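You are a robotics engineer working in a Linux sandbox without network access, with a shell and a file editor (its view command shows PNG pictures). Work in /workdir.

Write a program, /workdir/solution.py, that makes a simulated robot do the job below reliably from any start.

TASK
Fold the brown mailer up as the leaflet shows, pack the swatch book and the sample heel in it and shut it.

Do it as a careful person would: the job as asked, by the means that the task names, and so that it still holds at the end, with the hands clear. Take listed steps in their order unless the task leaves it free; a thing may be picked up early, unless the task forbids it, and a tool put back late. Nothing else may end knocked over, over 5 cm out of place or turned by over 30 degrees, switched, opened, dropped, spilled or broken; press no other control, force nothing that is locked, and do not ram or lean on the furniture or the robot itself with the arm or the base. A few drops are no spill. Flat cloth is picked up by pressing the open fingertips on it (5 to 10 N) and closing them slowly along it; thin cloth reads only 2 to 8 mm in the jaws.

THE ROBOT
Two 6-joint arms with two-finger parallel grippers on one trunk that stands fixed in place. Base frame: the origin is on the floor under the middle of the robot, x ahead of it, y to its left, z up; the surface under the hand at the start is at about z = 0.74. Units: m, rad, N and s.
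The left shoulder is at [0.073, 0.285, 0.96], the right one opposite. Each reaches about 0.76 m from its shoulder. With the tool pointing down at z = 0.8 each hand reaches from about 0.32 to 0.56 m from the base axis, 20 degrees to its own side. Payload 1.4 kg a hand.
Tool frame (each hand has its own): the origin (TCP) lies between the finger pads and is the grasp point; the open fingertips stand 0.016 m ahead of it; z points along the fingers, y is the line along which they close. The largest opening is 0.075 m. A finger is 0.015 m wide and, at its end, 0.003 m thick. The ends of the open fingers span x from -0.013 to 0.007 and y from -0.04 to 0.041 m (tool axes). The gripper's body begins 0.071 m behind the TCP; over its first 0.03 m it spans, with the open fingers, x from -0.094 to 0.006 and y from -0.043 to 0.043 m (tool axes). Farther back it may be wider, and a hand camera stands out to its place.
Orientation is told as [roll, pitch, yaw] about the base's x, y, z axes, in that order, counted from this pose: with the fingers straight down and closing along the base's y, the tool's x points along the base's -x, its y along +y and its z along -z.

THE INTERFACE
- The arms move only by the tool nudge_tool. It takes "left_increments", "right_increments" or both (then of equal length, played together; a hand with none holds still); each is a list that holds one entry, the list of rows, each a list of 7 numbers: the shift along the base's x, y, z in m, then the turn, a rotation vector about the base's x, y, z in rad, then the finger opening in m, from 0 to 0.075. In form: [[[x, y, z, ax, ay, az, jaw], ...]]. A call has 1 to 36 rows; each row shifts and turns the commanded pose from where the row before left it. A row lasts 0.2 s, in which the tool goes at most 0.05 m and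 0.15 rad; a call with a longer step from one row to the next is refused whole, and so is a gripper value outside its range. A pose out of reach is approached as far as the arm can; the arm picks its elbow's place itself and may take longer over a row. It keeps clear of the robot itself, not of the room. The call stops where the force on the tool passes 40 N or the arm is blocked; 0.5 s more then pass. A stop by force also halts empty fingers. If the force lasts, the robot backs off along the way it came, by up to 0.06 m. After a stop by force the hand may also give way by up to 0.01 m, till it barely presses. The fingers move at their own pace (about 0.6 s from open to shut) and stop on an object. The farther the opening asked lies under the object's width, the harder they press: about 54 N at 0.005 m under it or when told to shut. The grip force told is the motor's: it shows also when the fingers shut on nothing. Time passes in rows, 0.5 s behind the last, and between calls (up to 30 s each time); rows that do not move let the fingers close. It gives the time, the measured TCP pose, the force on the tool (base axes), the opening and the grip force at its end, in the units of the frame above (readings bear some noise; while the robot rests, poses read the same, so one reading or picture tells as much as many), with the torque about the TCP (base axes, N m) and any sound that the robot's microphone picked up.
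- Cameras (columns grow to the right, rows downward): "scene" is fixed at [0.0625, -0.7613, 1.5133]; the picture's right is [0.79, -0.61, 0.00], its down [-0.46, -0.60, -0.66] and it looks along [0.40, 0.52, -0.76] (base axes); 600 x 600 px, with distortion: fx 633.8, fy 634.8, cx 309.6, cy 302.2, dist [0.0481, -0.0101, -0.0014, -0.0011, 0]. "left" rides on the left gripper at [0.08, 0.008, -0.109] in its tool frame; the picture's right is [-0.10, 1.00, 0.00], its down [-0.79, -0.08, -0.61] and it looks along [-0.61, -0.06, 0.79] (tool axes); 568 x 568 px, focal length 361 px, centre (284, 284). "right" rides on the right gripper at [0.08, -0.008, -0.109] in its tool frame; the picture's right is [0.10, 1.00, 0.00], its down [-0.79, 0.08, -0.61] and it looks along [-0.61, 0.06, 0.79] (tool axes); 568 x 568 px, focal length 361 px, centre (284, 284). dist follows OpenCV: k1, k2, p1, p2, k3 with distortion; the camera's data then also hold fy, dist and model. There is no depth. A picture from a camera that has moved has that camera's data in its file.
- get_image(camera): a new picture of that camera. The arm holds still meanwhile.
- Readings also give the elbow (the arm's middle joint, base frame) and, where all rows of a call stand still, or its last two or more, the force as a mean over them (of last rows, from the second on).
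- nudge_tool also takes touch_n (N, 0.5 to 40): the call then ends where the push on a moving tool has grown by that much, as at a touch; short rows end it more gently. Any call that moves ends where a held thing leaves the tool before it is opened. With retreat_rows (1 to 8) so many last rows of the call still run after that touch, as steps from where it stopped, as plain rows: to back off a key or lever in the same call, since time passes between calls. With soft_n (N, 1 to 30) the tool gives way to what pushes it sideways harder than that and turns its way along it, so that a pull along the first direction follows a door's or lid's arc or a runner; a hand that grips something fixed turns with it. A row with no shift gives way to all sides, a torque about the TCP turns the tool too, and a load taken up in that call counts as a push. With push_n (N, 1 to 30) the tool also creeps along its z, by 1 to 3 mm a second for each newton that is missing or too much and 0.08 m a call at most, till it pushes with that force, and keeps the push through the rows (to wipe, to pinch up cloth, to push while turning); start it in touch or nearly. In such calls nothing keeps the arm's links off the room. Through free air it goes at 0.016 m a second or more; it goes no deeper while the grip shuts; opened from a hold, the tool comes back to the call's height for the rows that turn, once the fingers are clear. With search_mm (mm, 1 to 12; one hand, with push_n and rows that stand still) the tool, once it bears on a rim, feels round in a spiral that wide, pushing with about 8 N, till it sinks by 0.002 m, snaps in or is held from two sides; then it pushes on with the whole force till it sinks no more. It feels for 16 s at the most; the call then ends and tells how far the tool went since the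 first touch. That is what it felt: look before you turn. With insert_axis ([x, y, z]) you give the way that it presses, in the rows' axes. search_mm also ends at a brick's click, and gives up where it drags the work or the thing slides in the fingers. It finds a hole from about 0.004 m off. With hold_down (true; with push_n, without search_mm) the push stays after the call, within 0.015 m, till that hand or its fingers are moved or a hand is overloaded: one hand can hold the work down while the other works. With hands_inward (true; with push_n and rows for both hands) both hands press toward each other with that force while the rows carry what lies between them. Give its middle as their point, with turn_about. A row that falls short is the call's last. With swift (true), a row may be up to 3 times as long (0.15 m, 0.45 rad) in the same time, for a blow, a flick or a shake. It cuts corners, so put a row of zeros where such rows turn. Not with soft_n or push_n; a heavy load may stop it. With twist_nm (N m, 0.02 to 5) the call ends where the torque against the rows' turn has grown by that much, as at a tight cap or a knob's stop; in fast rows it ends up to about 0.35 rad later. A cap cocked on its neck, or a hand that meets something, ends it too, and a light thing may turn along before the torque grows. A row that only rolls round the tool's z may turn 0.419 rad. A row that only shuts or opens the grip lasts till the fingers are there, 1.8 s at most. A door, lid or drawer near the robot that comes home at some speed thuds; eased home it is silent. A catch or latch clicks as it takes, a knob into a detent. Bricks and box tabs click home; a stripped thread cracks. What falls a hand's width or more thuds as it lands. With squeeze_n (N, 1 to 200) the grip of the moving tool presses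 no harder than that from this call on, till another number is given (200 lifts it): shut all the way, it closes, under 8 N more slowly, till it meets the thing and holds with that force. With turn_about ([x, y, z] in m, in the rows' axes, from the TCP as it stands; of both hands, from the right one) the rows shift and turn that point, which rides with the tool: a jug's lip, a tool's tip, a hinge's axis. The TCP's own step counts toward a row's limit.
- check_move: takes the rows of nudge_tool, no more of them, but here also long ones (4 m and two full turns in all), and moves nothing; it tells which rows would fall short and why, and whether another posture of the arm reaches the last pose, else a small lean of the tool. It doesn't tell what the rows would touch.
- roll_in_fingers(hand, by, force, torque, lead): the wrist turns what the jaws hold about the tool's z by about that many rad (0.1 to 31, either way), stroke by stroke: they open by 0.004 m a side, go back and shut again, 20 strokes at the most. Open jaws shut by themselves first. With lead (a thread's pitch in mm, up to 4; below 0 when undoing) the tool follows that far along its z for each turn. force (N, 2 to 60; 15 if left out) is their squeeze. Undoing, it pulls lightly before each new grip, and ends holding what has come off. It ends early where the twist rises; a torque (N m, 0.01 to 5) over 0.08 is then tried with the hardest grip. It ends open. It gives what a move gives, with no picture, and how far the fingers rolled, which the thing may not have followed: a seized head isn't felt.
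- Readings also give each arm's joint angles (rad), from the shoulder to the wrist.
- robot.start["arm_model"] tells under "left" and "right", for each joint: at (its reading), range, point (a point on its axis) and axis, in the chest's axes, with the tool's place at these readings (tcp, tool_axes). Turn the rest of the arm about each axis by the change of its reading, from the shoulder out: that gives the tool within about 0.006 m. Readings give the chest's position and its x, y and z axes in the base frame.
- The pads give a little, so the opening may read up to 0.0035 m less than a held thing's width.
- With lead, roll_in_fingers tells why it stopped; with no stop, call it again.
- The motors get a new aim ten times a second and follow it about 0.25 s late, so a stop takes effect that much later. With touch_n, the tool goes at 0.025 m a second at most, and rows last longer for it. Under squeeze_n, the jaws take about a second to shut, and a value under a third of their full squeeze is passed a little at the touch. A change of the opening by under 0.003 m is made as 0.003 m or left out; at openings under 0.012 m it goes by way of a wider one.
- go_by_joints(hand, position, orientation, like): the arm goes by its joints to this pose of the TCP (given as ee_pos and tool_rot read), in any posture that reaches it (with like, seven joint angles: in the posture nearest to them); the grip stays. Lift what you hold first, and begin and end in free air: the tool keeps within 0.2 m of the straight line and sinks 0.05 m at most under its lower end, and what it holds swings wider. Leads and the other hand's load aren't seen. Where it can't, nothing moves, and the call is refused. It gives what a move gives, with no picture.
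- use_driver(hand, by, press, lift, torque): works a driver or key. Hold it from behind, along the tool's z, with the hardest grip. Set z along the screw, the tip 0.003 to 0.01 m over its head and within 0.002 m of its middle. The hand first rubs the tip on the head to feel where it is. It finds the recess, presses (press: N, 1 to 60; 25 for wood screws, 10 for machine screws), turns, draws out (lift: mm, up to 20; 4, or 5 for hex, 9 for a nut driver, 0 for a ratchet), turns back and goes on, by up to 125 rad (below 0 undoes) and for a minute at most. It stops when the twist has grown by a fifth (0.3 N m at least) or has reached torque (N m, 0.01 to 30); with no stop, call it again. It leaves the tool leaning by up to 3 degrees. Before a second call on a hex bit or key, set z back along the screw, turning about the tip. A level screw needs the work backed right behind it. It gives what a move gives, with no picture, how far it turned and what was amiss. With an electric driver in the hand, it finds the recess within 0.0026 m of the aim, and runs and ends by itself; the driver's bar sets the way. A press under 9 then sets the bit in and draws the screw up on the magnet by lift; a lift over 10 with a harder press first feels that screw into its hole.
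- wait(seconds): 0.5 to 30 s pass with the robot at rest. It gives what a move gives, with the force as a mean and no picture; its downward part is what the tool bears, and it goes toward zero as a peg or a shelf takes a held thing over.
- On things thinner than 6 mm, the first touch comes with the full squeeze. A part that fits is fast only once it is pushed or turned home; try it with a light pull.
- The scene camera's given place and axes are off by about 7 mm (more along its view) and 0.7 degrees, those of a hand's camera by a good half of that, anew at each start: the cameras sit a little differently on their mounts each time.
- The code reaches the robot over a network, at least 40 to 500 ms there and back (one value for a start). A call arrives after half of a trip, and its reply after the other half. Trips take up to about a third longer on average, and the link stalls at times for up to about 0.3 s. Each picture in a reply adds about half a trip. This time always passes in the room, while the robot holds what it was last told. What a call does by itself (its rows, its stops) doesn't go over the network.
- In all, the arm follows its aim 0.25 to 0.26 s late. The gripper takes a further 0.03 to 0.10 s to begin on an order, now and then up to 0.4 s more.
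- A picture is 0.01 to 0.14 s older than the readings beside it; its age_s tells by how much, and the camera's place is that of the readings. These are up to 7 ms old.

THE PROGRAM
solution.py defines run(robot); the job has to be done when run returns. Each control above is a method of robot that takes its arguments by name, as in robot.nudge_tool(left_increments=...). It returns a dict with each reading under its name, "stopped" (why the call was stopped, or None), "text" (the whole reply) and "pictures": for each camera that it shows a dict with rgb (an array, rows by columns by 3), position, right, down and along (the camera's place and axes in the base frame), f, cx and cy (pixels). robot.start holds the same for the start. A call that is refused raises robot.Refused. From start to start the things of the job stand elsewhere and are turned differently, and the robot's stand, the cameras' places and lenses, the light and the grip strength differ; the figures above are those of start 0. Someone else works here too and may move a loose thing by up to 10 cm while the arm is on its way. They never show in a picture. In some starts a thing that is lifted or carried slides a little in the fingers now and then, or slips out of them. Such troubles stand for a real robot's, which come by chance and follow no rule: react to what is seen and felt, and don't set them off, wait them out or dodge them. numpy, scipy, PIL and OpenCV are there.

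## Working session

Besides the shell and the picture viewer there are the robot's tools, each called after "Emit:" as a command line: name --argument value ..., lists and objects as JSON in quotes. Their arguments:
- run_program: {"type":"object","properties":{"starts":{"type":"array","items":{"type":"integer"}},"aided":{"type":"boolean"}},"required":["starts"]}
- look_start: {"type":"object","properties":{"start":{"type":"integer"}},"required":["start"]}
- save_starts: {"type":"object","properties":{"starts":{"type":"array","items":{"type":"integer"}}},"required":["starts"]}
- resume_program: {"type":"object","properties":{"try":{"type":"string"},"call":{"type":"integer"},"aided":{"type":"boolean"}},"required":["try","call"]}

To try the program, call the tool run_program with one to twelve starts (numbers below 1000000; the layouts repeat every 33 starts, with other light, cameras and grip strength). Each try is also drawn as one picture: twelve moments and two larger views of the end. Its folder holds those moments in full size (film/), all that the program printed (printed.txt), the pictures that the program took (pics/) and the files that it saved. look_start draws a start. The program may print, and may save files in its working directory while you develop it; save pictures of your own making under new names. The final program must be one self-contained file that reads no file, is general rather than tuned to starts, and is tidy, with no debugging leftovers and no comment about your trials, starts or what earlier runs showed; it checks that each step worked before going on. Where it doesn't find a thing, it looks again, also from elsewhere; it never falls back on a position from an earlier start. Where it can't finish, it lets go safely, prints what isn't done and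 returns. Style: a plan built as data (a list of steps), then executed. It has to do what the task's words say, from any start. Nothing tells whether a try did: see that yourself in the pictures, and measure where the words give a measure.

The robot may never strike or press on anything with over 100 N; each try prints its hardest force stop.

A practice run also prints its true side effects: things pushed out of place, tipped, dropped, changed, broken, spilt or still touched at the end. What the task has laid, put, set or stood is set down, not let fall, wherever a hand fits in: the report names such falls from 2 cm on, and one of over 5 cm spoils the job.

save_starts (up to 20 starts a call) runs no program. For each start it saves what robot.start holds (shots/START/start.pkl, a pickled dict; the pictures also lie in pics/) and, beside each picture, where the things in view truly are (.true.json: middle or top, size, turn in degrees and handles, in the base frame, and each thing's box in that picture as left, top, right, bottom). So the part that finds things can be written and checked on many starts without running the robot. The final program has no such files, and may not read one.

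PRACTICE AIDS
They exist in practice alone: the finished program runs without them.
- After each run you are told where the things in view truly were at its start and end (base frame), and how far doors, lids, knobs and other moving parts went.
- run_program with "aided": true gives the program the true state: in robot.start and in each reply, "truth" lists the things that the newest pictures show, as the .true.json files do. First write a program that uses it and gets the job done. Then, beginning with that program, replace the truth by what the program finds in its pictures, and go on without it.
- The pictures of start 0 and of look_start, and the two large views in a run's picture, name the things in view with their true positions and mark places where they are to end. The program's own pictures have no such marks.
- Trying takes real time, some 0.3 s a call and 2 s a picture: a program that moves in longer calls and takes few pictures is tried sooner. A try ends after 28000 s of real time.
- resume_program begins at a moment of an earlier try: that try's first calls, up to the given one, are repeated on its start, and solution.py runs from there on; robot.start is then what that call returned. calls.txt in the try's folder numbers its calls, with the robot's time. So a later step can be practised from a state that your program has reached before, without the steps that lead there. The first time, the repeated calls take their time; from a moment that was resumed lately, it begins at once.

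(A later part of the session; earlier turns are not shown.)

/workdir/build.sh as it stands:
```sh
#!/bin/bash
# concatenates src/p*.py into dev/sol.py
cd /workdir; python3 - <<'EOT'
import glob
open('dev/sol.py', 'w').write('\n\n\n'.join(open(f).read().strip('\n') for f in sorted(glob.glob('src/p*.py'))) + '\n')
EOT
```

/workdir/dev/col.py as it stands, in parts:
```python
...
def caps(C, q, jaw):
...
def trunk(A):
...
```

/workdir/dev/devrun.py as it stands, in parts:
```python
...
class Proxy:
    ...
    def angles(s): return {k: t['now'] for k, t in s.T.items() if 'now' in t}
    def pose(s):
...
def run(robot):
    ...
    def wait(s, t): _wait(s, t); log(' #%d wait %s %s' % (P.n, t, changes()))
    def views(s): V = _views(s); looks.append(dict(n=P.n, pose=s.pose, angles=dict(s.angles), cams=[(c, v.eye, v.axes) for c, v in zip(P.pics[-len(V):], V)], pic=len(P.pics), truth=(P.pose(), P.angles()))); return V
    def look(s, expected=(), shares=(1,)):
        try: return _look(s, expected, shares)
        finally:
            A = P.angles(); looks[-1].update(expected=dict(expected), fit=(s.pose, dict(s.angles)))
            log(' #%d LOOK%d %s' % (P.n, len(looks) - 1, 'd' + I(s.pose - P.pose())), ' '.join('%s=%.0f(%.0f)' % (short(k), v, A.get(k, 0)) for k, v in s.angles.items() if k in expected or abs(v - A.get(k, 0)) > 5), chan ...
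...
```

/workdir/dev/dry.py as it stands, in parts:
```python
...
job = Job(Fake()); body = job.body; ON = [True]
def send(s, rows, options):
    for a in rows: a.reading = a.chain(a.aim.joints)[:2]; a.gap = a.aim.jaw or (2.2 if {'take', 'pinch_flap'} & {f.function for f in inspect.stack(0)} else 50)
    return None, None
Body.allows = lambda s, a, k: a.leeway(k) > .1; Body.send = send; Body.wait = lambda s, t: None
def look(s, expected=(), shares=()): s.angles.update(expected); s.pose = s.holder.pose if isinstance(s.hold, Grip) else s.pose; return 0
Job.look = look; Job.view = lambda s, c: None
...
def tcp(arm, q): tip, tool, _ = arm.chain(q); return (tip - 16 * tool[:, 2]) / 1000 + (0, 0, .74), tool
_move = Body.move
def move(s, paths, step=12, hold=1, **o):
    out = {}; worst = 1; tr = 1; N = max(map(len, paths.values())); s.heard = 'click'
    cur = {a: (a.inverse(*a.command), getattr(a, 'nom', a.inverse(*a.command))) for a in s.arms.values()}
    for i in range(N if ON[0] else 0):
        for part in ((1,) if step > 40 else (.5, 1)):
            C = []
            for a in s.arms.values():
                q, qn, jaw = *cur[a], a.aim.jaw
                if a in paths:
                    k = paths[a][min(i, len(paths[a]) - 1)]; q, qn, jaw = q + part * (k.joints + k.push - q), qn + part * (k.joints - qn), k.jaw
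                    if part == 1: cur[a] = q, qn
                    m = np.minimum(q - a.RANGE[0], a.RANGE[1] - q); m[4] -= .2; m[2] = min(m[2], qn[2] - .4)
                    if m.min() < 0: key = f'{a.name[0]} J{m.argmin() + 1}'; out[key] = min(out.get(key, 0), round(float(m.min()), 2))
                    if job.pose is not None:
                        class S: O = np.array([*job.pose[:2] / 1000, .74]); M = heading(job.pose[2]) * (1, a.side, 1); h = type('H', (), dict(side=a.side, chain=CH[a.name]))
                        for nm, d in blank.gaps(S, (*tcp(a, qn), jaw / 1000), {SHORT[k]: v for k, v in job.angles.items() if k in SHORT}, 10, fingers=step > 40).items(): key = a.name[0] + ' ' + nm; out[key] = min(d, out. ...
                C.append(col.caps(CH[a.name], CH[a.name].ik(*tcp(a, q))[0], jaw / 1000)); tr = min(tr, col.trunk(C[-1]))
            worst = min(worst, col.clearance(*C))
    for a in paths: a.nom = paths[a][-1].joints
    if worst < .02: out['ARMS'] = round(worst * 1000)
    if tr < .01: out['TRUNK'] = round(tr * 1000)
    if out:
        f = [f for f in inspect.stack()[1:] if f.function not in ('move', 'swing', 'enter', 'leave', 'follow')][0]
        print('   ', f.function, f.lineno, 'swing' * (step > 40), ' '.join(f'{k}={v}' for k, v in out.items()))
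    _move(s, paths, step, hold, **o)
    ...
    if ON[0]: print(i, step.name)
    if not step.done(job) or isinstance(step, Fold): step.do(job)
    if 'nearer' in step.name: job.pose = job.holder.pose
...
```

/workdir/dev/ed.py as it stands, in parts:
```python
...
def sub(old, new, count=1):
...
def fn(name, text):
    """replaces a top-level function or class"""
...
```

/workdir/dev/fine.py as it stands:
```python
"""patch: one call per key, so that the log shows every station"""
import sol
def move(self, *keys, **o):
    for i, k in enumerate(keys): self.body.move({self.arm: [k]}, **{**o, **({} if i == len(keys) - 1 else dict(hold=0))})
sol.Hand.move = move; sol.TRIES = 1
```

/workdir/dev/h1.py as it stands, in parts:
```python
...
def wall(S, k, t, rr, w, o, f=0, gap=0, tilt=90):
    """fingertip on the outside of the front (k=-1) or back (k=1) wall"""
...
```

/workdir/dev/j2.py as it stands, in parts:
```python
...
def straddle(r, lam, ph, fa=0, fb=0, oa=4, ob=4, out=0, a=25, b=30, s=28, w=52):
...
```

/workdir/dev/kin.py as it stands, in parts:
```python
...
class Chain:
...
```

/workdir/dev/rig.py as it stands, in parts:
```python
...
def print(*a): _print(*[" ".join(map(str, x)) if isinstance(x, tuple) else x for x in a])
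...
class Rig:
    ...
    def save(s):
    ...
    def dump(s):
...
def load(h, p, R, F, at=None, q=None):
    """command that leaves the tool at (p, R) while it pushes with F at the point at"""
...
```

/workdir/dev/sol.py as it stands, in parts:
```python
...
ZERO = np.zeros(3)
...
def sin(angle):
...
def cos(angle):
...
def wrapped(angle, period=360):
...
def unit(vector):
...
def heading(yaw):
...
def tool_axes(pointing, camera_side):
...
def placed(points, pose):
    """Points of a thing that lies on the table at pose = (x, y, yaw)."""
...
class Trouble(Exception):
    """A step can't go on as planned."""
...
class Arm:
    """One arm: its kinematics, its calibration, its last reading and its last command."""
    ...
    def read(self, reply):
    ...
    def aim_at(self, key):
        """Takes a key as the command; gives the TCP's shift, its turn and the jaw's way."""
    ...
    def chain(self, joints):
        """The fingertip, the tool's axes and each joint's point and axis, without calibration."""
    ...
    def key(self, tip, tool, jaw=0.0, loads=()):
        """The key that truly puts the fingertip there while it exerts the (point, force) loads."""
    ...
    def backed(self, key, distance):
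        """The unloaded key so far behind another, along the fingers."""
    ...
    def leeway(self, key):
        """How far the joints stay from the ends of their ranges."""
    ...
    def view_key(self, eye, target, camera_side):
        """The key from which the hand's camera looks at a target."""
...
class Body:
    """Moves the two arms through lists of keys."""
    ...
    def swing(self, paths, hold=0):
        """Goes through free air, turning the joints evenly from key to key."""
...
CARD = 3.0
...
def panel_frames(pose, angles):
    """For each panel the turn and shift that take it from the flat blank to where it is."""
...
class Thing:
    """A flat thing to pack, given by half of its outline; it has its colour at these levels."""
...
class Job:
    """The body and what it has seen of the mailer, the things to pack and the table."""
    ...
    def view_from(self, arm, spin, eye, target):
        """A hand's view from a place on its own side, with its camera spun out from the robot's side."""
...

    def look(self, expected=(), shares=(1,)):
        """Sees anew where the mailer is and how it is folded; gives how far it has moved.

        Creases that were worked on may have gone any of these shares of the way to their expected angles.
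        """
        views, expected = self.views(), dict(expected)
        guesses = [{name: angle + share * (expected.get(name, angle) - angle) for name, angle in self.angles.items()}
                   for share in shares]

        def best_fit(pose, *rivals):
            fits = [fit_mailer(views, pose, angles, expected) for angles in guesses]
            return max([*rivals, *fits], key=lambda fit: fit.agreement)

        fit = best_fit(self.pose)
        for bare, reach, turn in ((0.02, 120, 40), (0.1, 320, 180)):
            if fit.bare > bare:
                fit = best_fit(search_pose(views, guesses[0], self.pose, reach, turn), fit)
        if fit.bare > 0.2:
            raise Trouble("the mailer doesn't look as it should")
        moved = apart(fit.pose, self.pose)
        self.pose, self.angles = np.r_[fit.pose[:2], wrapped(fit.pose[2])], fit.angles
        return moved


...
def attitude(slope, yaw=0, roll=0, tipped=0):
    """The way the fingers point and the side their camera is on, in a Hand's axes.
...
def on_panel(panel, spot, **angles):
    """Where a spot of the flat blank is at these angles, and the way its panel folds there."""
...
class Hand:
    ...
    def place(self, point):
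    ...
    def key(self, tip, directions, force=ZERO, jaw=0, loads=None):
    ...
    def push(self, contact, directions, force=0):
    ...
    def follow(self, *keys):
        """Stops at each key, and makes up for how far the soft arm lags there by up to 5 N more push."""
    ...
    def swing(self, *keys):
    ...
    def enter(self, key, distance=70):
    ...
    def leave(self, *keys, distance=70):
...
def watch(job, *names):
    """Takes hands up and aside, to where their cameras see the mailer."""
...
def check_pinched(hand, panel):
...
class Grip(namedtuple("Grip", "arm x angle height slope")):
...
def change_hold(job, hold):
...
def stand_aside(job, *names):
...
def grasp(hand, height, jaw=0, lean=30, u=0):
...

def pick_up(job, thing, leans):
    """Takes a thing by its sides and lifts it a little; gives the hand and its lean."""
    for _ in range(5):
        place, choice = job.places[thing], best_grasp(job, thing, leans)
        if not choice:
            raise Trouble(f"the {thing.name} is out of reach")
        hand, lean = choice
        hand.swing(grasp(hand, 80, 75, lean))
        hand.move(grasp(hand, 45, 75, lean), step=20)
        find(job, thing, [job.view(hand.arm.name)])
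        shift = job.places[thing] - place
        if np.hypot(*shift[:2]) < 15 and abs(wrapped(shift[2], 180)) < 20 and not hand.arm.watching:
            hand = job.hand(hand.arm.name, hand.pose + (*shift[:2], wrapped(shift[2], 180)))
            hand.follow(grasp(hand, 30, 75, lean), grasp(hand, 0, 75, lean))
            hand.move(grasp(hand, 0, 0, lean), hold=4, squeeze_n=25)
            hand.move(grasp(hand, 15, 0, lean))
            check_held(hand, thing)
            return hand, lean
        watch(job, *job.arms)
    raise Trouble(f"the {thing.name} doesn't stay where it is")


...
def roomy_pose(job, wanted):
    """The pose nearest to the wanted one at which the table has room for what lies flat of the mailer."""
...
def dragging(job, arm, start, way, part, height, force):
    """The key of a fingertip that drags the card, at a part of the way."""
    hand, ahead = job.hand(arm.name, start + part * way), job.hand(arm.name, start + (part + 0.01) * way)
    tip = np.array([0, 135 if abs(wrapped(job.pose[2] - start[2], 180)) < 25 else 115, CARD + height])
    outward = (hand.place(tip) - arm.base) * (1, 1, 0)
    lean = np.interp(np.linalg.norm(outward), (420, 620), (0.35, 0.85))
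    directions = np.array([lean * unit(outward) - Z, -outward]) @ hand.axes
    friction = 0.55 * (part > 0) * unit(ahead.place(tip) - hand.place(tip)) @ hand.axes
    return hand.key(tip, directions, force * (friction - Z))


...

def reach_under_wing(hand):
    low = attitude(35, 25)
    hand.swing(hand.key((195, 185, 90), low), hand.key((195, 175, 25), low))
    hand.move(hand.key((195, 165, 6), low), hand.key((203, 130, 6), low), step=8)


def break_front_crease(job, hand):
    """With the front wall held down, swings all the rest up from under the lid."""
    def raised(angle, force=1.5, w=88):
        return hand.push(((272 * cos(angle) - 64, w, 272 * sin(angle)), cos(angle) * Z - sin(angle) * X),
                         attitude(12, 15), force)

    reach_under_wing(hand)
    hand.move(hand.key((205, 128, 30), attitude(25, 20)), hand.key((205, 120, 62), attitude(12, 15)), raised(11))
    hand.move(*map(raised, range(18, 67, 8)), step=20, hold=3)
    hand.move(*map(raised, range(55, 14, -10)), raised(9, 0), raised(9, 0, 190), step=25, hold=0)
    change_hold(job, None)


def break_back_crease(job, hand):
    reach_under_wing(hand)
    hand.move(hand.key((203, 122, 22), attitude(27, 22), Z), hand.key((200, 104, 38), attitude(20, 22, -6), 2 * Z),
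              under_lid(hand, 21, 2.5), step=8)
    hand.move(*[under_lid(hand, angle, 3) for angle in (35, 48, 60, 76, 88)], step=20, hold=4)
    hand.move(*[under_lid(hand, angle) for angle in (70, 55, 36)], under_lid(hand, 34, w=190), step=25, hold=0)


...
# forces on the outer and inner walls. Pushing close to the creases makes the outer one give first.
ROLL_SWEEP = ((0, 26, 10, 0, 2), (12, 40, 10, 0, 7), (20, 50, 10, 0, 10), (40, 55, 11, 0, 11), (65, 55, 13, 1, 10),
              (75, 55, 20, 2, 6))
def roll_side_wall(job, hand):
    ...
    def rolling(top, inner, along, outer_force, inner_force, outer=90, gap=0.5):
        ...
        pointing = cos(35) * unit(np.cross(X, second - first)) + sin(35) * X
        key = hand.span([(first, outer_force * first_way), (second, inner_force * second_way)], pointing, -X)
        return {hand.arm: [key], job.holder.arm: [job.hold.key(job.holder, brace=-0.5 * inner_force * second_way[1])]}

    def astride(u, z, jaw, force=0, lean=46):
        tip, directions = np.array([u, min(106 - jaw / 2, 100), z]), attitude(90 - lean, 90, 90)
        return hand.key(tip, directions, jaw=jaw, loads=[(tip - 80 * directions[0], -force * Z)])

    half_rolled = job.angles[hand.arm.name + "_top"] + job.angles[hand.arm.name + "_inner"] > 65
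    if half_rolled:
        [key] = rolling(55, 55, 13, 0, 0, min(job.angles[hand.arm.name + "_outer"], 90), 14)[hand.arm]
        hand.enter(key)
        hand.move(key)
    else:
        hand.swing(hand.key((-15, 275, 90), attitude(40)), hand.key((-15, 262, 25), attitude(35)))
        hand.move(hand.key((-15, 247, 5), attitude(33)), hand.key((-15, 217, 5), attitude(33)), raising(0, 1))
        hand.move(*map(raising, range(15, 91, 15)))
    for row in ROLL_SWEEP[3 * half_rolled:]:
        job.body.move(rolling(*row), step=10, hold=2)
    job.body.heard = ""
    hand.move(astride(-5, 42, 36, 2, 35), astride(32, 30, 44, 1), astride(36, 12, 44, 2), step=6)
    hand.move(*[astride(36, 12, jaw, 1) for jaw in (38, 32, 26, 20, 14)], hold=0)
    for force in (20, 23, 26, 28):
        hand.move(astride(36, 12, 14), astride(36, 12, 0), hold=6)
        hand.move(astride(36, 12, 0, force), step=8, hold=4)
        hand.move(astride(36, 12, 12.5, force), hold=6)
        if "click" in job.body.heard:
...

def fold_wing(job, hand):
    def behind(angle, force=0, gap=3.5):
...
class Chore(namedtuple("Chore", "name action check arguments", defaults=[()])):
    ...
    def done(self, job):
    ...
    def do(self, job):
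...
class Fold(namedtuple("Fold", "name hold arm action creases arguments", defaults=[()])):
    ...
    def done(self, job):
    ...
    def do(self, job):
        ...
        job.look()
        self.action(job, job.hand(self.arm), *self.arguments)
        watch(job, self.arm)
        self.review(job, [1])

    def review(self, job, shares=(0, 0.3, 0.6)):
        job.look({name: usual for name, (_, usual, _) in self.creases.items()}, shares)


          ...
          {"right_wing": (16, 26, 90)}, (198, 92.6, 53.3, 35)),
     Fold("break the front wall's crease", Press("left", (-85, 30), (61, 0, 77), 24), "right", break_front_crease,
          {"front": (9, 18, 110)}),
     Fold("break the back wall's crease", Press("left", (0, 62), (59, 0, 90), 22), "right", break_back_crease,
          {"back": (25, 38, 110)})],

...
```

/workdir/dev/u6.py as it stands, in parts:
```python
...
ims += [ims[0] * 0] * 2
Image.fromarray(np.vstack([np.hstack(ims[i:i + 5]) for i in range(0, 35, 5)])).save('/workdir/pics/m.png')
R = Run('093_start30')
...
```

```bash
cd /workdir/dev && python3 - <<'EOT'
from ed import *
fn('reach_under_wing', '''
def on_wing(hand, slant, jaw=0, force=0, offset=ZERO, **angles):
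    """The key that holds the lid's wing; a front angle tilts all else up from the front wall."""
    frames = panel_frames(ZERO, {"left_wing": 38, **angles})
    (tilt, pivot), (turn, shift) = frames["front"], frames["left_wing"]
    tip = turn @ (198, 128, CARD / 2) + shift - pivot
    directions = np.array([(sin(slant), -cos(slant), 0), -X]) @ turn.T
    return hand.key(tip @ tilt + offset, directions @ tilt, force * frames["lid"][0][:, 2] @ tilt, jaw)


def break_crease(job, hand, wall, most, rest, force):
    """Takes the raised wing as a handle and swings the card up about a wall's crease."""
    wing = max(job.angles[hand.arm.name + "_wing"], 20)
    outside = np.array([0, 40 * cos(wing - 20), 3 + 40 * sin(wing - 20)])
    high, low, *way_in = [on_wing(hand, 20, 45, 0, offset, left_wing=max(wing, 38))
                          for offset in (outside + 85 * Z, outside + 22 * Z, outside, 3 * Z)]
    hand.swing(high, low)
    hand.move(*way_in, step=8)
    hand.move(on_wing(hand, 20, 15), on_wing(hand, 20), hold=3, squeeze_n=200)
    check_pinched(hand, "lid wing")
    hand.move(*[on_wing(hand, 20, 0, force, lid=6, **{wall: angle}) for angle in np.linspace(10, most, 8)], step=16, hold=8)
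    hand.move(*[on_wing(hand, 20, **{wall: angle}) for angle in np.linspace(most - 10, rest, 4)], step=25)
    hand.move(on_wing(hand, 20, 30, **{wall: rest}), hold=2)
    hand.leave(on_wing(hand, 20, 30, **{wall: rest}))
    change_hold(job, None)
''')
fn('break_front_crease', ''); fn('break_back_crease', '')
sub('''"right", break_front_crease,
          {"front": (9, 18, 110)}),''', '''"right", break_crease,
          {"front": (12, 22, 110)}, ("front", 62, 16, 2)),''')
sub('''"right", break_back_crease,
          {"back": (25, 38, 110)})],''', '''"right", break_crease,
          {"back": (28, 40, 110)}, ("back", 84, 42, 3))],''')
fn('fold_wing', '''
def crease_wing(job, hand):
    """Twists the wing forward, since a push on it would rather bend the lid."""
    def pinch(angle, jaw=0, lid=0):
        return on_wing(hand, -25, jaw, back=90, lid=lid, left_wing=angle)

    start, lid = min(job.angles[hand.arm.name + "_wing"], 40), job.angles["back"] + job.angles["lid"] - 90
    hand.enter(pinch(start, 50, lid))
    hand.move(pinch(start, 50, lid), step=20)
    hand.move(pinch(start, 15, lid), pinch(start, 0, lid), hold=3)
    check_pinched(hand, "lid wing")
    hand.move(*map(pinch, np.linspace(start + 15, 100, 7)), step=30, hold=8)
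    hand.move(pinch(80), pinch(60), step=30)
    hand.move(pinch(60, 30), hold=2)
    hand.leave(pinch(60, 30))


def fold_wing(job, hand):
    def behind(angle, force=0, gap=3.5):
        bend = force * cos(angle)
        contact = on_panel("left_wing", (183, 132, -gap), back=90 + 0.3 * bend, lid=2 * bend, left_wing=angle)
        return hand.push(contact, attitude(30, 16 + angle / 40), force)

    if job.angles[hand.arm.name + "_wing"] < 45:
        crease_wing(job, hand)
    hand.enter(behind(30, gap=20))
    hand.move(behind(30, gap=20), behind(45, gap=8), step=20, hold=0)
    hand.follow(*[behind(angle, 2.5) for angle in (60, 80, 100, 125, 149)])
    job.body.wait(6)
    hand.leave(behind(125), behind(100), behind(80, gap=10), distance=90)
    watch(job, hand.arm.name)
    return [job.view_from(hand.arm, 10, (job.pose[0] - 170, 80, 350), hand.place((64, 100, 60)))]
''')
sub('def look(self, expected=(), shares=(1,)):', 'def look(self, expected=(), shares=(1,), more_views=None):')
sub('views, expected = self.views(), dict(expected)', 'views, expected = self.views() + (more_views or []), dict(expected)')
sub('''        self.action(job, job.hand(self.arm), *self.arguments)
        watch(job, self.arm)
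        self.review(job, [1])

    def review(self, job, shares=(0, 0.3, 0.6)):
        job.look({name: usual for name, (_, usual, _) in self.creases.items()}, shares)
''', '''        more_views = self.action(job, job.hand(self.arm), *self.arguments)
        watch(job, self.arm)
        self.review(job, [1], more_views)

    def review(self, job, shares=(0, 0.3, 0.6), more_views=None):
        job.look({name: usual for name, (_, usual, _) in self.creases.items()}, shares, more_views)
''')
sub('''            hand = job.hand(hand.arm.name, hand.pose + (*shift[:2], wrapped(shift[2], 180)))
            hand.follow(grasp(hand, 30, 75, lean), grasp(hand, 0, 75, lean))
''', '''            hand = straddle(job, hand.arm.name, hand.pose + (*shift[:2], wrapped(shift[2], 180)), lean)
''')
sub('''def pick_up(job, thing, leans):''', '''def straddle(job, name, pose, lean):
    """Lowers open fingers round a thing, and tries a little aside when one comes down on its top."""
    for aside in (0, 6, -6, 11, -11):
        hand = job.hand(name, (*placed(aside * Y, pose)[:2], pose[2]))
        hand.follow(grasp(hand, 30, 75, lean), grasp(hand, 0, 75, lean))
        if hand.tip()[2] < Thing.HEIGHT - 4:
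            return hand
        hand.move(grasp(hand, 30, 75, lean), hold=0)
    raise Trouble("the fingers don't get down to the table")


def pick_up(job, thing, leans):''')
sub('''    lean = np.interp(np.linalg.norm(outward), (420, 620), (0.35, 0.85))
    directions = np.array([lean * unit(outward) - Z, -outward]) @ hand.axes
''', '''    lean = np.interp(np.linalg.norm(outward), (260, 420, 620), (0.15, 0.35, 0.85))
    camera_side = np.interp(outward[0], (200, 360), (1.2, 0)) * arm.side * Y - unit(outward)
    directions = np.array([lean * unit(outward) - 0.1 * arm.side * Y - Z, camera_side]) @ hand.axes
''')
fn('ROLL_SWEEP', '''
ROLL_SWEEP = ((0, 26, 12, 0, 2), (12, 40, 12, 0, 7), (20, 50, 12, 0, 10), (40, 55, 13, 0, 11), (65, 55, 14, 1, 10),
              (75, 55, 20, 2, 6))
''')
sub('''    half_rolled = job.angles[hand.arm.name + "_top"] + job.angles[hand.arm.name + "_inner"] > 65
    if half_rolled:
''', '''    if job.angles[hand.arm.name + "_top"] + job.angles[hand.arm.name + "_inner"] > 65:
''')
sub('''    for row in ROLL_SWEEP[3 * half_rolled:]:
''', '''        for further in (0, 7, 14):
            for row in np.add(ROLL_SWEEP[:3], (0, 0, further, 0, 0)):
                job.body.move(rolling(*row), step=10, hold=2)
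            if hand.tip()[1] < 103:
                break
    for row in ROLL_SWEEP[3:]:
''')
for f in ('devrun.py', 'dry.py'):
    s = open(f).read()
    s = s.replace("def look(s, expected=(), shares=(1,)):\n        try: return _look(s, expected, shares)", "def look(s, expected=(), *more):\n        try: return _look(s, expected, *more)").replace("def look(s, expected=(), shares=()):", "def look(s, expected=(), *more):").replace("{'take', 'pinch_flap'}", "{'take', 'pinch_flap', 'break_crease', 'crease_wing'}")
    s = s.replace("if not step.done(job) or isinstance(step, Fold): step.do(job)", "if 'fold the right lid' in step.name: job.angles['right_wing'] = -10\n    if not step.done(job) or isinstance(step, Fold): step.do(job)")
    open(f, 'w').write(s)
EOT
cd .. && ./build.sh && cd dev && python3 dry.py 3 5 6 | cut -c1-150;  python3 dry.py 3 23 24 | cut -c1-150; for s in 23 18 21; do python3 dry.py $s 3 3 | cut -c1-100; done
```

```text
5 break the front wall's crease
    break_crease 1097  r J3=-0.05 TRUNK=7
6 break the back wall's crease
    break_crease 1097  r J4=-1.49 r cam:innerR=-1 r cam:table=-18 r cam:topR=-1 r cam:outerR=-1 r arm:innerR=5 TRUNK=-11
    break_crease 1098  r J4=-1.1 r cam:outerR=1 r cam:topR=0 r cam:innerR=-1 r cam:table=-9 TRUNK=-11
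    break_crease 1099  r J4=-0.02
    break_crease 1100  r J4=-0.19 TRUNK=-2
    release 792  TRUNK=5
    watch 761 swing TRUNK=5
    watch 761 swing TRUNK=2
23 fold the right lid wing
    crease_wing 1296 swing r J4=-0.49
    crease_wing 1297  r J4=-0.23
    crease_wing 1298  r J4=-0.23
    fold_wing 1316  r body:wingR=7
    view_from 637 swing r J4=-0.21
24 fold the left lid wing
    fold_wing 1316  l body:wingL=4
    view_from 637 swing l J4=-0.23
3 slide the blank within reach of both hands
    slide 1040 swing TRUNK=0
    slide 1041  TRUNK=-1
    slide 1042  ARMS=13 TRUNK=-1
3 slide the blank within reach of both hands
    slide 1040 swing TRUNK=3
    slide 1041  TRUNK=-1
    slide 1042  TRUNK=-1
    slide 1043  TRUNK=9
3 slide the blank within reach of both hands
    slide 1042  TRUNK=1
    slide 1043  TRUNK=8
    slide 1041  TRUNK=7
    slide 1042  ARMS=17 TRUNK=-1
    slide 1043  TRUNK=5
    slide 1041  TRUNK=5
    slide 1042  TRUNK=-1
    slide 1043  TRUNK=2
```

```bash
cd /workdir/dev && cat col.py | cut -c1-200 | head -40; grep -m2 -A1 "STOP" ../runs/094_start23/log.txt | cut -c1-120; grep -A1 "would meet" ../runs/094_start18/log.txt | grep slide | cut -c1-140
```

```text
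"""convex-part model of the arms, for planning only"""
from kin import *
import os, json, itertools
X0 = dict(tipx=-.01, tipy=.003, bx=-.085, by=.03, bz=-.052, cx=.007, fz=-.071, fr=.004,
          ox0=-.094, ox1=.006, oy=.043, oz0=-.071, oz1=-.101, orad=.004,
          mr=.03, mz=-.15, camx=.095, camz=-.12, camr=.022, sr=.01,
          j5a=.06, j5b=-.06, j5r=.03, j5z=-.17, wy=.03, wr=.035, eo=.07, fo=0., far=.04, lr=.03, uar=.04,
          tx=.12, tz=.93, tz0=.8)
X = json.load(open('/workdir/dev/col.json')) if os.path.exists('/workdir/dev/col.json') else dict(X0)
def links(C, q):
    p, R, P, A = C.fk(q, True); n = A[1]; pl = lambda Y: Y - n * ((Y - P[0]) @ n)
    return dict(p=p, R=R, S=pl(P[1]), E=pl(P[2]), W=pl(P[3]), n=n, a5=A[4])
def parts(K, jaw, x=None):
    """K: dict of arrays with a leading sample axis -> vertices (n, parts, 12, 3), radii"""
    x = x or X; j = np.asarray(jaw) / 2; o = 0 * j
    def T(pts): return K['p'][:, None] + np.einsum('nij,nkj->nki', K['R'], np.stack([np.stack([a + o, b + o, c + o], -1) for a, b, c in pts], 1))
    L = []
    for g in (1, -1):
        L.append((T([(a, g * (j + b), z) for z, xa, yb in ((.016, x['tipx'], x['tipy']), (x['bz'], x['bx'], x['by']), (x['fz'], x['bx'], x['by'])) for a in (xa, x['cx']) for b in (0, yb)]), x['fr']))
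    L.append((T(list(itertools.product((x['ox0'], x['ox1']), (x['oy'], -x['oy']), (x['oz0'], x['oz1'])))), x['orad']))
    L.append((T([(-.044, 0, -.11), (-.044, 0, x['mz'])]), x['mr']))
    L.append((T([(x['camx'], 0, x['camz'])]), x['camr'])); L.append((T([(x['camx'], 0, x['camz']), (-.044, 0, -.13)]), x['sr']))
    c5 = T([(-.044, 0, x['j5z'])])[:, 0]; W, E, n = K['W'], K['E'], K['n']; f = (W - E) / np.linalg.norm(W - E, axis=1)[:, None]; up = np.cross(f, n)
    S = lambda *a: np.stack(a, 1)
    L += [(S(c5 - K['a5'] * x['j5a'], c5 - K['a5'] * x['j5b']), x['j5r']), (S(W + n * x['wy'], W - n * x['wy']), x['wr']), (S(E + up * x['eo'], W + up * x['fo']), x['far']),
          (S(W, c5 - K['a5'] * x['j5a']), x['lr']), (S(K['S'], E), x['uar'])]
    return np.stack([v[:, np.arange(12) % v.shape[1]] for v, r in L], 1), np.array([r for v, r in L])
def gilbert(A, B, it=40):
    """distance between the hulls of A and B, (m, k, 3) each"""
    i = np.arange(len(A)); v = A.mean(1) - B.mean(1); best = np.zeros(len(A))
    for _ in range(it):
        w = A[i, np.einsum('mkj,mj->mk', A, v).argmin(1)] - B[i, np.einsum('mkj,mj->mk', B, v).argmax(1)]
        best = np.maximum(best, (w * v).sum(1) / (np.linalg.norm(v, axis=1) + 1e-12))
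        d = w - v; v = v + d * np.clip(-(v * d).sum(1) / ((d * d).sum(1) + 1e-15), 0, 1)[:, None]
    return (np.linalg.norm(v, axis=1) + best) / 2
def caps(C, q, jaw):
    V, r = parts({k: v[None] for k, v in links(C, q).items()}, np.array([jaw])); return V[0], r
def clearance(A, B, which=False):
    (a, r), (b, s) = A, B; i, j = np.divmod(np.arange(len(r) * len(s)), len(s))
    d = gilbert(a[i], b[j], 25) - r[i] - s[j]
  STOP None row 1 (row 1: the arm would meet the robot's body; short by 0.008 m and 0.0 rad)
 #68 slide:11 l[-22,135,27 e-1,1,24 g0.0] r[21,133,20 e0,0,17 g0.0] 
--
  STOP None row 1 (row 1: the arm would meet the robot's body; short by 0.005 m and 0.0 rad)
 #83 slide:11 l[-20,132,27 e1,-1,24 g0.0] r[21,133,20 e0,0,17 g0.0] 
 #103 slide:12 l[37,161,3 e-85,-23,0 g0.0 r0,0,-13] r[-11,108,1 e41,85,-2 g0.0 r-1,1,19] @325,-74,8
```

```bash
cd /workdir && tail -8 dev/col.py | cut -c1-220; cat > dev/t1.py <<'EOT'
import sol, pickle, numpy as np
from sol import *
def run(robot):
    job = Job(robot); stand_aside(job, 'right'); arm = job.arms['left']; hand = job.hand('left', ZERO); rng = np.random.default_rng(0); out = []
    hand.swing(hand.key((400, 230, 70), attitude(80, 90, 90)))
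    while len(out) < 700:
        tip = rng.uniform((190, 0, -25), (390, 380, 90)); o = unit((tip - arm.base) * (1, 1, 0)); d = heading(rng.uniform(-50, 50)) @ o
        key = arm.key(tip, tool_axes(rng.uniform(-.3, .7) * d - Z, heading(rng.uniform(-100, 60)) @ -o), rng.choice([0, 75]))
        if arm.leeway(key) < .1: continue
        shift, turn, _ = copy(arm).aim_at(key)
        t = robot.check_move(left_increments=[[np.r_[shift / 1000, turn, key.jaw / 1000].tolist()]])['text']
        out.append((key.joints, key.jaw, 'every row' in t, 'body' in t[:300], t[:160]))
    pickle.dump(out, open('trunk.pkl', 'wb')); print(np.mean([o[2] for o in out]), np.mean([o[3] for o in out]))
EOT
cat > solution.py <<'EOT'
import sys; sys.path.insert(0, '/workdir/dev')
from t1 import run
EOT
```

```text
def clearance(A, B, which=False):
    (a, r), (b, s) = A, B; i, j = np.divmod(np.arange(len(r) * len(s)), len(s))
    d = gilbert(a[i], b[j], 25) - r[i] - s[j]
    return (d.min(), i[d.argmin()], j[d.argmin()]) if which else d.min()
def trunk_box(x=None):
    x = x or X; return np.array(list(itertools.product((-.1, x['tx']), (-.45, .45), (x['tz0'], x['tz']))))
def trunk(A):
    a, r = A; return (gilbert(a[:8], np.repeat(trunk_box()[None], 8, 0), 40) - r[:8]).min()
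```

Emit:
run_program --starts '[4]' --aided true

```text
start 4: the program ran to its end; ended at 130 s after 702 calls; force stops 0; side effects: none; picture: runs/095_start4/film.png
truly, at the start (base frame, m): brown mailer middle [0.454, -0.177, 0.741], turned -54.0 degrees; swatch book middle [0.528, 0.163, 0.748], turned 100.0 degrees; brown mailer inside top [0.457, -0.175, 0.743], turned -54.0 degrees; sample heel middle [0.469, -0.51, 0.748], turned -14.0 degrees; brown mailer right front ear middle [0.452, -0.337, 0.741], turned to -0.0 degrees (shut 90.0, open 0.0); brown mailer front wall middle [0.376, -0.233, 0.741], turned to 0.0 degrees (shut 90.0, open 0.0); brown mailer left inner wall middle [0.335, -0.011, 0.741], turned to 0.0 degrees (shut 90.0, open 0.0)
truly, at the end (base frame, m): brown mailer middle [0.454, -0.177, 0.741], turned -54.0 degrees; swatch book middle [0.528, 0.163, 0.748], turned 100.0 degrees; brown mailer inside top [0.457, -0.175, 0.743], turned -54.0 degrees; sample heel middle [0.469, -0.51, 0.748], turned -14.0 degrees; brown mailer left lid wing middle [0.541, 0.028, 0.741], turned to 0.0 degrees (shut 90.0, open 0.0); brown mailer left inner wall middle [0.335, -0.011, 0.741], turned to 0.0 degrees (shut 90.0, open 0.0); brown mailer left back ear middle [0.455, -0.018, 0.741], turned to 0.0 degrees (shut 90.0, open 0.0); brown mailer left wall top middle [0.355, -0.039, 0.741], turned to 0.0 degrees (shut 90.0, open 0.0); brown mailer left outer wall middle [0.375, -0.067, 0.741], turned to 0.0 degrees (shut 90.0, open 0.0); brown mailer right front ear middle [0.452, -0.337, 0.741], turned to -0.0 degrees (shut 90.0, open 0.0); orange t-shirt middle [0.733, 0.343, 0.784], its own corners (two of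 the hem, then the upper outer ends) [[0.725, 0.437, 0.744], [0.752, 0.333, 0.742], [0.604, 0.424, 0.752], [0.792, 0.412, 0.741]], the middle of its top edge [0.701, 0.233, 0.744], 12% lying open; brown mailer front wall middle [0.376, -0.233, 0.741], turned to 0.0 degrees (shut 90.0, open 0.0); brown mailer lid middle [0.608, -0.067, 0.741], turned to 0.0 degrees (shut 90.0, open 0.0); brown mailer left front ear middle [0.302, -0.128, 0.741], turned to -0.0 degrees (shut 90.0, open 0.0); brown mailer tuck flap middle [0.681, -0.014, 0.741], turned to -0.0 degrees (shut 90.0, open 0.0); brown mailer back wall middle [0.531, -0.122, 0.741], turned to -0.0 degrees (shut 90.0, open 0.0)
truly, parts that move: brown mailer right front ear turns from 90 (shut) to 0 (open) degrees: -0 at the start, -0 to -0 on the way, -0 at the end; brown mailer front wall turns from 90 (shut) to 0 (open) degrees: 0 at the start, 0 to 0 on the way, 0 at the end; brown mailer left inner wall turns from 90 (shut) to 0 (open) degrees: 0 at the start, 0 to 0 on the way, 0 at the end; brown mailer right outer wall turns from 90 (shut) to 0 (open) degrees: 0 at the start, 0 to 0 on the way, 0 at the end; brown mailer right wall top turns from 90 (shut) to 0 (open) degrees: 0 at the start, 0 to 0 on the way, 0 at the end; brown mailer right inner wall turns from 90 (shut) to 0 (open) degrees: 0 at the start, 0 to 0 on the way, 0 at the end; brown mailer left front ear turns from 90 (shut) to 0 (open) degrees: -0 at the start, -0 to -0 on the way, -0 at the end; brown mailer left lid wing turns from 90 (shut) to 0 (open) degrees: 0 at the start, 0 to 0 on the way, 0 at the end
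0.8528571428571429 0.14714285714285713
```

```bash
cd /workdir/dev && cat > t2.py <<'EOT'
import pickle, numpy as np, sol
from sol import *
D = pickle.load(open('/workdir/runs/095_start4/trunk.pkl', 'rb')); st = pickle.load(open('/workdir/shots/4/start.pkl', 'rb')); arm = Arm('left', st)
ok = np.array([d[2] for d in D]); P = {k: [] for k in ('cam', 'j5', 'j4', 'motor')}
for q, *_ in D:
    tip, R, H = arm.chain(q); P['cam'].append(tip + R @ (95, 8, -136)); P['j5'].append(H[4][0]); P['j4'].append(H[3][0]); P['motor'].append(tip + R @ (-94, 0, -100))
im = np.full((2, 420, 4 * 330, 3), 255, np.uint8)
for c, (k, p) in enumerate(P.items()):
    for (x, y, z), o in zip(p, ok):
        for r, v in ((0, 400 - y * .8), (1, 400 - z)): cv2.circle(im[r], (int(c * 330 + x - 50), int(v)), 2, (0, 160, 0) if o else (255, 0, 0), -1) if 50 < x < 370 else 0
    for r in (0, 1):
        for x in (100, 150, 200): cv2.line(im[r], (c * 330 + x - 50, 0), (c * 330 + x - 50, 420), (200, 200, 200))
        cv2.putText(im[r], k + ' x-' + 'yz'[r], (c * 330 + 180, 20), 0, .6, (0, 0, 0))
from PIL import Image; Image.fromarray(np.vstack(im)[:, :990]).save('/workdir/pics/m.png')
EOT
python3 t2.py
```

```text
(no output)
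```

View /workdir/pics/m.png

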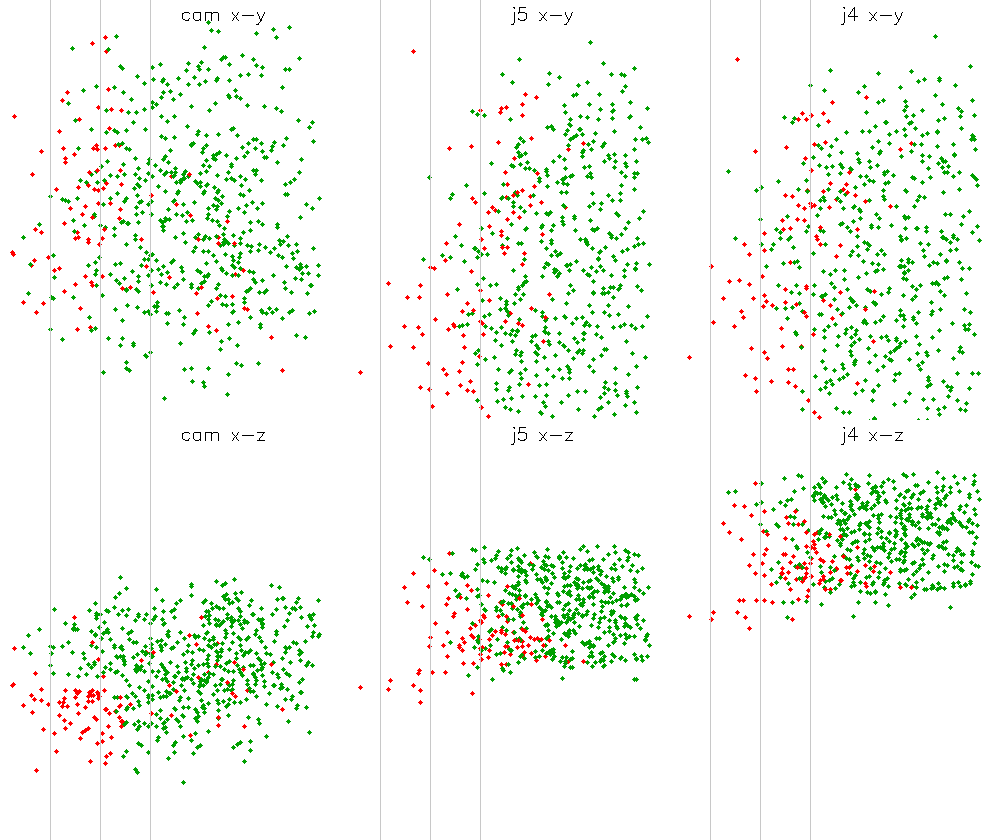

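```bash
cd /workdir/dev && cat > t3.py <<'EOT'
import pickle, numpy as np, sol, col, kin
from sol import *
D = pickle.load(open('/workdir/runs/095_start4/trunk.pkl', 'rb')); st = pickle.load(open('/workdir/shots/4/start.pkl', 'rb')); arm = Arm('left', st)
C = kin.Chain(st['arm_model']['left'], np.array([0, 0, .96])); ok = np.array([d[2] for d in D])
def tcp(arm, q): tip, tool, _ = arm.chain(q); return (tip - 16 * tool[:, 2]) / 1000 + (0, 0, .74), tool
A = [col.caps(C, C.ik(*tcp(arm, d[0]))[0], d[1] / 1000) for d in D]; V = np.array([a[0][:8] for a in A]); r = A[0][1][:8, None]
def dist(tx, tz): dx, dz = V[..., 0] - tx, V[..., 2] - tz; return (np.hypot(np.maximum(dx, 0), np.maximum(dz, 0)) + np.minimum(np.maximum(dx, dz), 0) - r).min((1, 2))
e, tx, tz = min((np.sum((dist(tx, tz) > 0) != ok), tx, tz) for tx in np.arange(.1, .2, .003) for tz in np.arange(.8, .95, .003)); d = dist(tx, tz)
print(e, tx, tz, 'refused at', np.sort(d[~ok] * 1000)[-12:].round(), 'passed at', np.sort(d[ok] * 1000)[:8].round())
EOT
python3 t3.py
```

```text
43 0.1 0.8570000000000001 refused at [ 9.  9. 10. 10. 10. 11. 12. 12. 15. 16. 20. 36.] passed at [-17. -16. -13. -12. -12. -11.  -7.  -7.]
```

```bash
cd /workdir/dev && cat >> t2.py <<'EOT'
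P = {k: np.array(v) for k, v in P.items()}
m = np.minimum(np.maximum(P['cam'][:, 0] - 175, P['cam'][:, 2] - 138), np.maximum(P['motor'][:, 0] - 175, P['motor'][:, 2] - 150)); m = np.minimum(m, P['j5'][:, 0] - 200)
print('refused at', np.sort(m[~ok])[-10:].round(), 'passed at', np.percentile(m[ok], (1, 3, 5, 8)).round())
EOT
python3 t2.py; python3 - <<'EOT'
s = open('dry.py').read()
s = s.replace("tr = min(tr, col.trunk(C[-1]))", "tr = min(tr, trunk(a, q))").replace("_move = Body.move", """def trunk(a, q):
    tip, R, H = a.chain(q); c, m = tip + R @ (95, 8, -136), tip + R @ (-94, 0, -100)
    return min(max(c[0] - 175, c[2] - 138), max(m[0] - 175, m[2] - 150), max(H[4][0][0] - 200, H[4][0][2] - 290)) / 1000
_move = Body.move""")
open('dry.py', 'w').write(s)
EOT
for s in 23 18 22 0 2 19; do echo S$s; python3 dry.py $s 1 3 | grep "^ " | cut -c1-100; done
cat > t4.py <<'EOT'
import pickle, numpy as np, sol
from sol import *
np.set_printoptions(precision=1, suppress=True, linewidth=200)
class F: start = pickle.load(open('/workdir/shots/4/start.pkl', 'rb'))
job = Job(F)
for slant in (0, -15, -30):
    for wall, most, force, wing in (('front', 62, 2, 38), ('front', 62, 2, 15), ('back', 84, 3, 38), ('back', 84, 3, 15)):
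        out = []
        for x in (330, 385, 440):
            h = job.hand('right', (x, -10, -30)); K = [on_wing(h, slant, 0, force, lid=6, left_wing=38 + (wing - 38) * a / most, **{wall: a}) for a in np.linspace(0, most, 7)]
            Q = np.array([k.joints + k.push for k in K]); M = np.minimum(Q - Arm.RANGE[0], Arm.RANGE[1] - Q).min(0) - (0, 0, .36, 0, .2, 0)
            out.append('J%d %.2f camz %d' % (M.argmin() + 1, M.min(), min((t + R @ (95, 0, -136))[2] for t, R, _ in [h.arm.chain(k.joints) for k in K])))
        print(slant, wall, wing, *out, sep=' | ')
h = job.hand('right', (465, 0, 0))
for slant in (-25, -35, -45): print(slant, [round(float(h.arm.leeway(k)), 2) for a in (-10, 0, 10, 60, 100) for k in [h.arm.backed(on_wing(h, slant, back=90, left_wing=a), 70)]])
for spin in (10, 40, 70): print(spin, [round(float(h.arm.leeway(h.arm.view_key(np.array([x, -80, 350]), h.place((64, 100, 60)), (-cos(spin), -sin(spin), 0)))), 2) for x in (295, 340, 380)])
EOT
python3 t4.py
```

```text
refused at [-5. -4. -4. -1.  0.  2.  2.  9.  9. 50.] passed at [-25.  -7.  -1.   5.]
S23
    slide 1042  ARMS=13
S18
S22
    slide 1042  ARMS=11
S0
S2
S19
0 | front | 38 | J3 -0.18 camz 103 | J3 -0.12 camz 103 | J3 0.01 camz 103
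0 | front | 15 | J3 -0.32 camz 103 | J3 -0.19 camz 103 | J3 -0.01 camz 103
0 | back | 38 | J4 -1.34 camz 40 | J4 -0.77 camz 40 | J4 -0.44 camz 40
0 | back | 15 | J4 -1.19 camz 40 | J4 -0.60 camz 40 | J4 -0.31 camz 40
-15 | front | 38 | J3 0.07 camz 120 | J3 0.15 camz 120 | J3 0.28 camz 120
-15 | front | 15 | J3 -0.03 camz 120 | J3 0.10 camz 120 | J3 0.27 camz 120
-15 | back | 38 | J3 -0.48 camz 78 | J3 -0.33 camz 78 | J3 -0.14 camz 78
-15 | back | 15 | J3 -0.46 camz 78 | J3 -0.26 camz 78 | J3 -0.04 camz 78
-30 | front | 38 | J3 0.32 camz 130 | J4 0.32 camz 130 | J3 -0.06 camz 131
-30 | front | 15 | J3 0.27 camz 130 | J4 0.32 camz 130 | J3 -0.06 camz 131
-30 | back | 38 | J3 -0.24 camz 120 | J3 -0.10 camz 120 | J3 -0.07 camz 120
-30 | back | 15 | J3 -0.22 camz 120 | J3 -0.04 camz 120 | J3 -0.07 camz 120
-25 [-0.46, 0.12, 0.4, 0.49, 0.66]
-35 [-0.33, 0.18, 0.59, 0.72, 0.81]
-45 [-0.25, 0.17, 0.51, 0.98, 0.96]
10 [-0.22, -0.42, -0.44]
40 [-0.37, -0.47, -0.47]
70 [-0.23, -0.43, -0.45]
```

```bash
cd /workdir/dev && cat > t4.py <<'EOT'
import pickle, numpy as np, sol
from sol import *
class F: start = pickle.load(open('/workdir/shots/4/start.pkl', 'rb'))
job = Job(F)
for s0, s1 in ((-20, -20), (-20, -35), (-20, -50), (-35, -50)):
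    for wall, most, force, wing in (('front', 62, 2, 25), ('back', 76, 3, 25)):
        out = []
        for x in (315, 345, 385, 440):
            h = job.hand('right', (x, -10, -30)); K = [on_wing(h, s0 + (s1 - s0) * a / 76, 0, force, lid=6, left_wing=38 + (wing - 38) * a / most, **{wall: a}) for a in np.linspace(0, most, 7)]
            Q = np.array([k.joints + k.push for k in K]); M = np.minimum(Q - Arm.RANGE[0] - (0, 0, .36, 0, 0, 0), Arm.RANGE[1] - Q).min(0) - (0, 0, 0, 0, .2, 0)
            out.append('J%d %.2f j5x %d' % (M.argmin() + 1, M.min(), min(h.arm.chain(q)[2][4][0][0] for q in Q)))
        print((s0, s1), wall, *out, sep=' | ')
h = job.hand('right', (465, 0, 0))
for spin in (10, 60, 100): print(spin, [round(float(h.arm.leeway(h.arm.view_key(np.array([x, -80, z]), h.place((64, 100, tz)), (-cos(spin), -sin(spin), 0)))), 2) for x, z, tz in ((295, 300, 100), (295, 350, 0), (260, 260, 100), (295, 350, 140))])
for r in ('094_start23', '094_start18', '094_start0'):
    j = pickle.loads(list(pickle.load(open(f'/workdir/runs/{r}/state.pkl', 'rb')).values())[3][2]); print(r, roomy_pose(j, (385, -10, -30)), end=' '); j.angles['back'] = 35; print(roomy_pose(j, (400, 0, 0)), 'free to', [10 * np.flatnonzero(j.free[:, y])[-1] for y in (65, 75, 85)])
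EOT
python3 t4.py
```

```text
(-20, -20) | front | J5 0.39 j5x 194 | J5 0.39 j5x 224 | J5 0.39 j5x 264 | J5 0.39 j5x 319
(-20, -20) | back | J3 -0.01 j5x 199 | J3 0.08 j5x 229 | J3 0.22 j5x 269 | J5 0.38 j5x 323
(-20, -35) | front | J5 0.39 j5x 224 | J5 0.39 j5x 254 | J5 0.39 j5x 294 | J5 0.39 j5x 348
(-20, -35) | back | J3 0.26 j5x 229 | J3 0.35 j5x 259 | J5 0.38 j5x 299 | J5 0.38 j5x 353
(-20, -50) | front | J5 0.39 j5x 256 | J5 0.39 j5x 286 | J5 0.39 j5x 326 | J5 0.39 j5x 381
(-20, -50) | back | J5 0.38 j5x 265 | J5 0.38 j5x 295 | J5 0.38 j5x 334 | J5 0.38 j5x 389
(-35, -50) | front | J4 0.39 j5x 264 | J4 0.27 j5x 294 | J4 -0.01 j5x 333 | J4 -0.08 j5x 388
(-35, -50) | back | J4 0.37 j5x 265 | J4 0.25 j5x 295 | J4 -0.02 j5x 334 | J4 -0.09 j5x 389
10 [0.1, -0.25, 0.36, -0.15]
60 [-0.03, -0.31, 0.1, -0.24]
100 [0.16, 0.01, 0.09, -0.0]
094_start23 [355. -10. -30.] [400.   0.   0.] free to [np.int64(670), np.int64(650), np.int64(890)]
094_start18 [345. -10. -30.] [400.   0.   0.] free to [np.int64(660), np.int64(650), np.int64(880)]
094_start0 [375. -10. -30.] [400.   0.   0.] free to [np.int64(890), np.int64(890), np.int64(890)]
```

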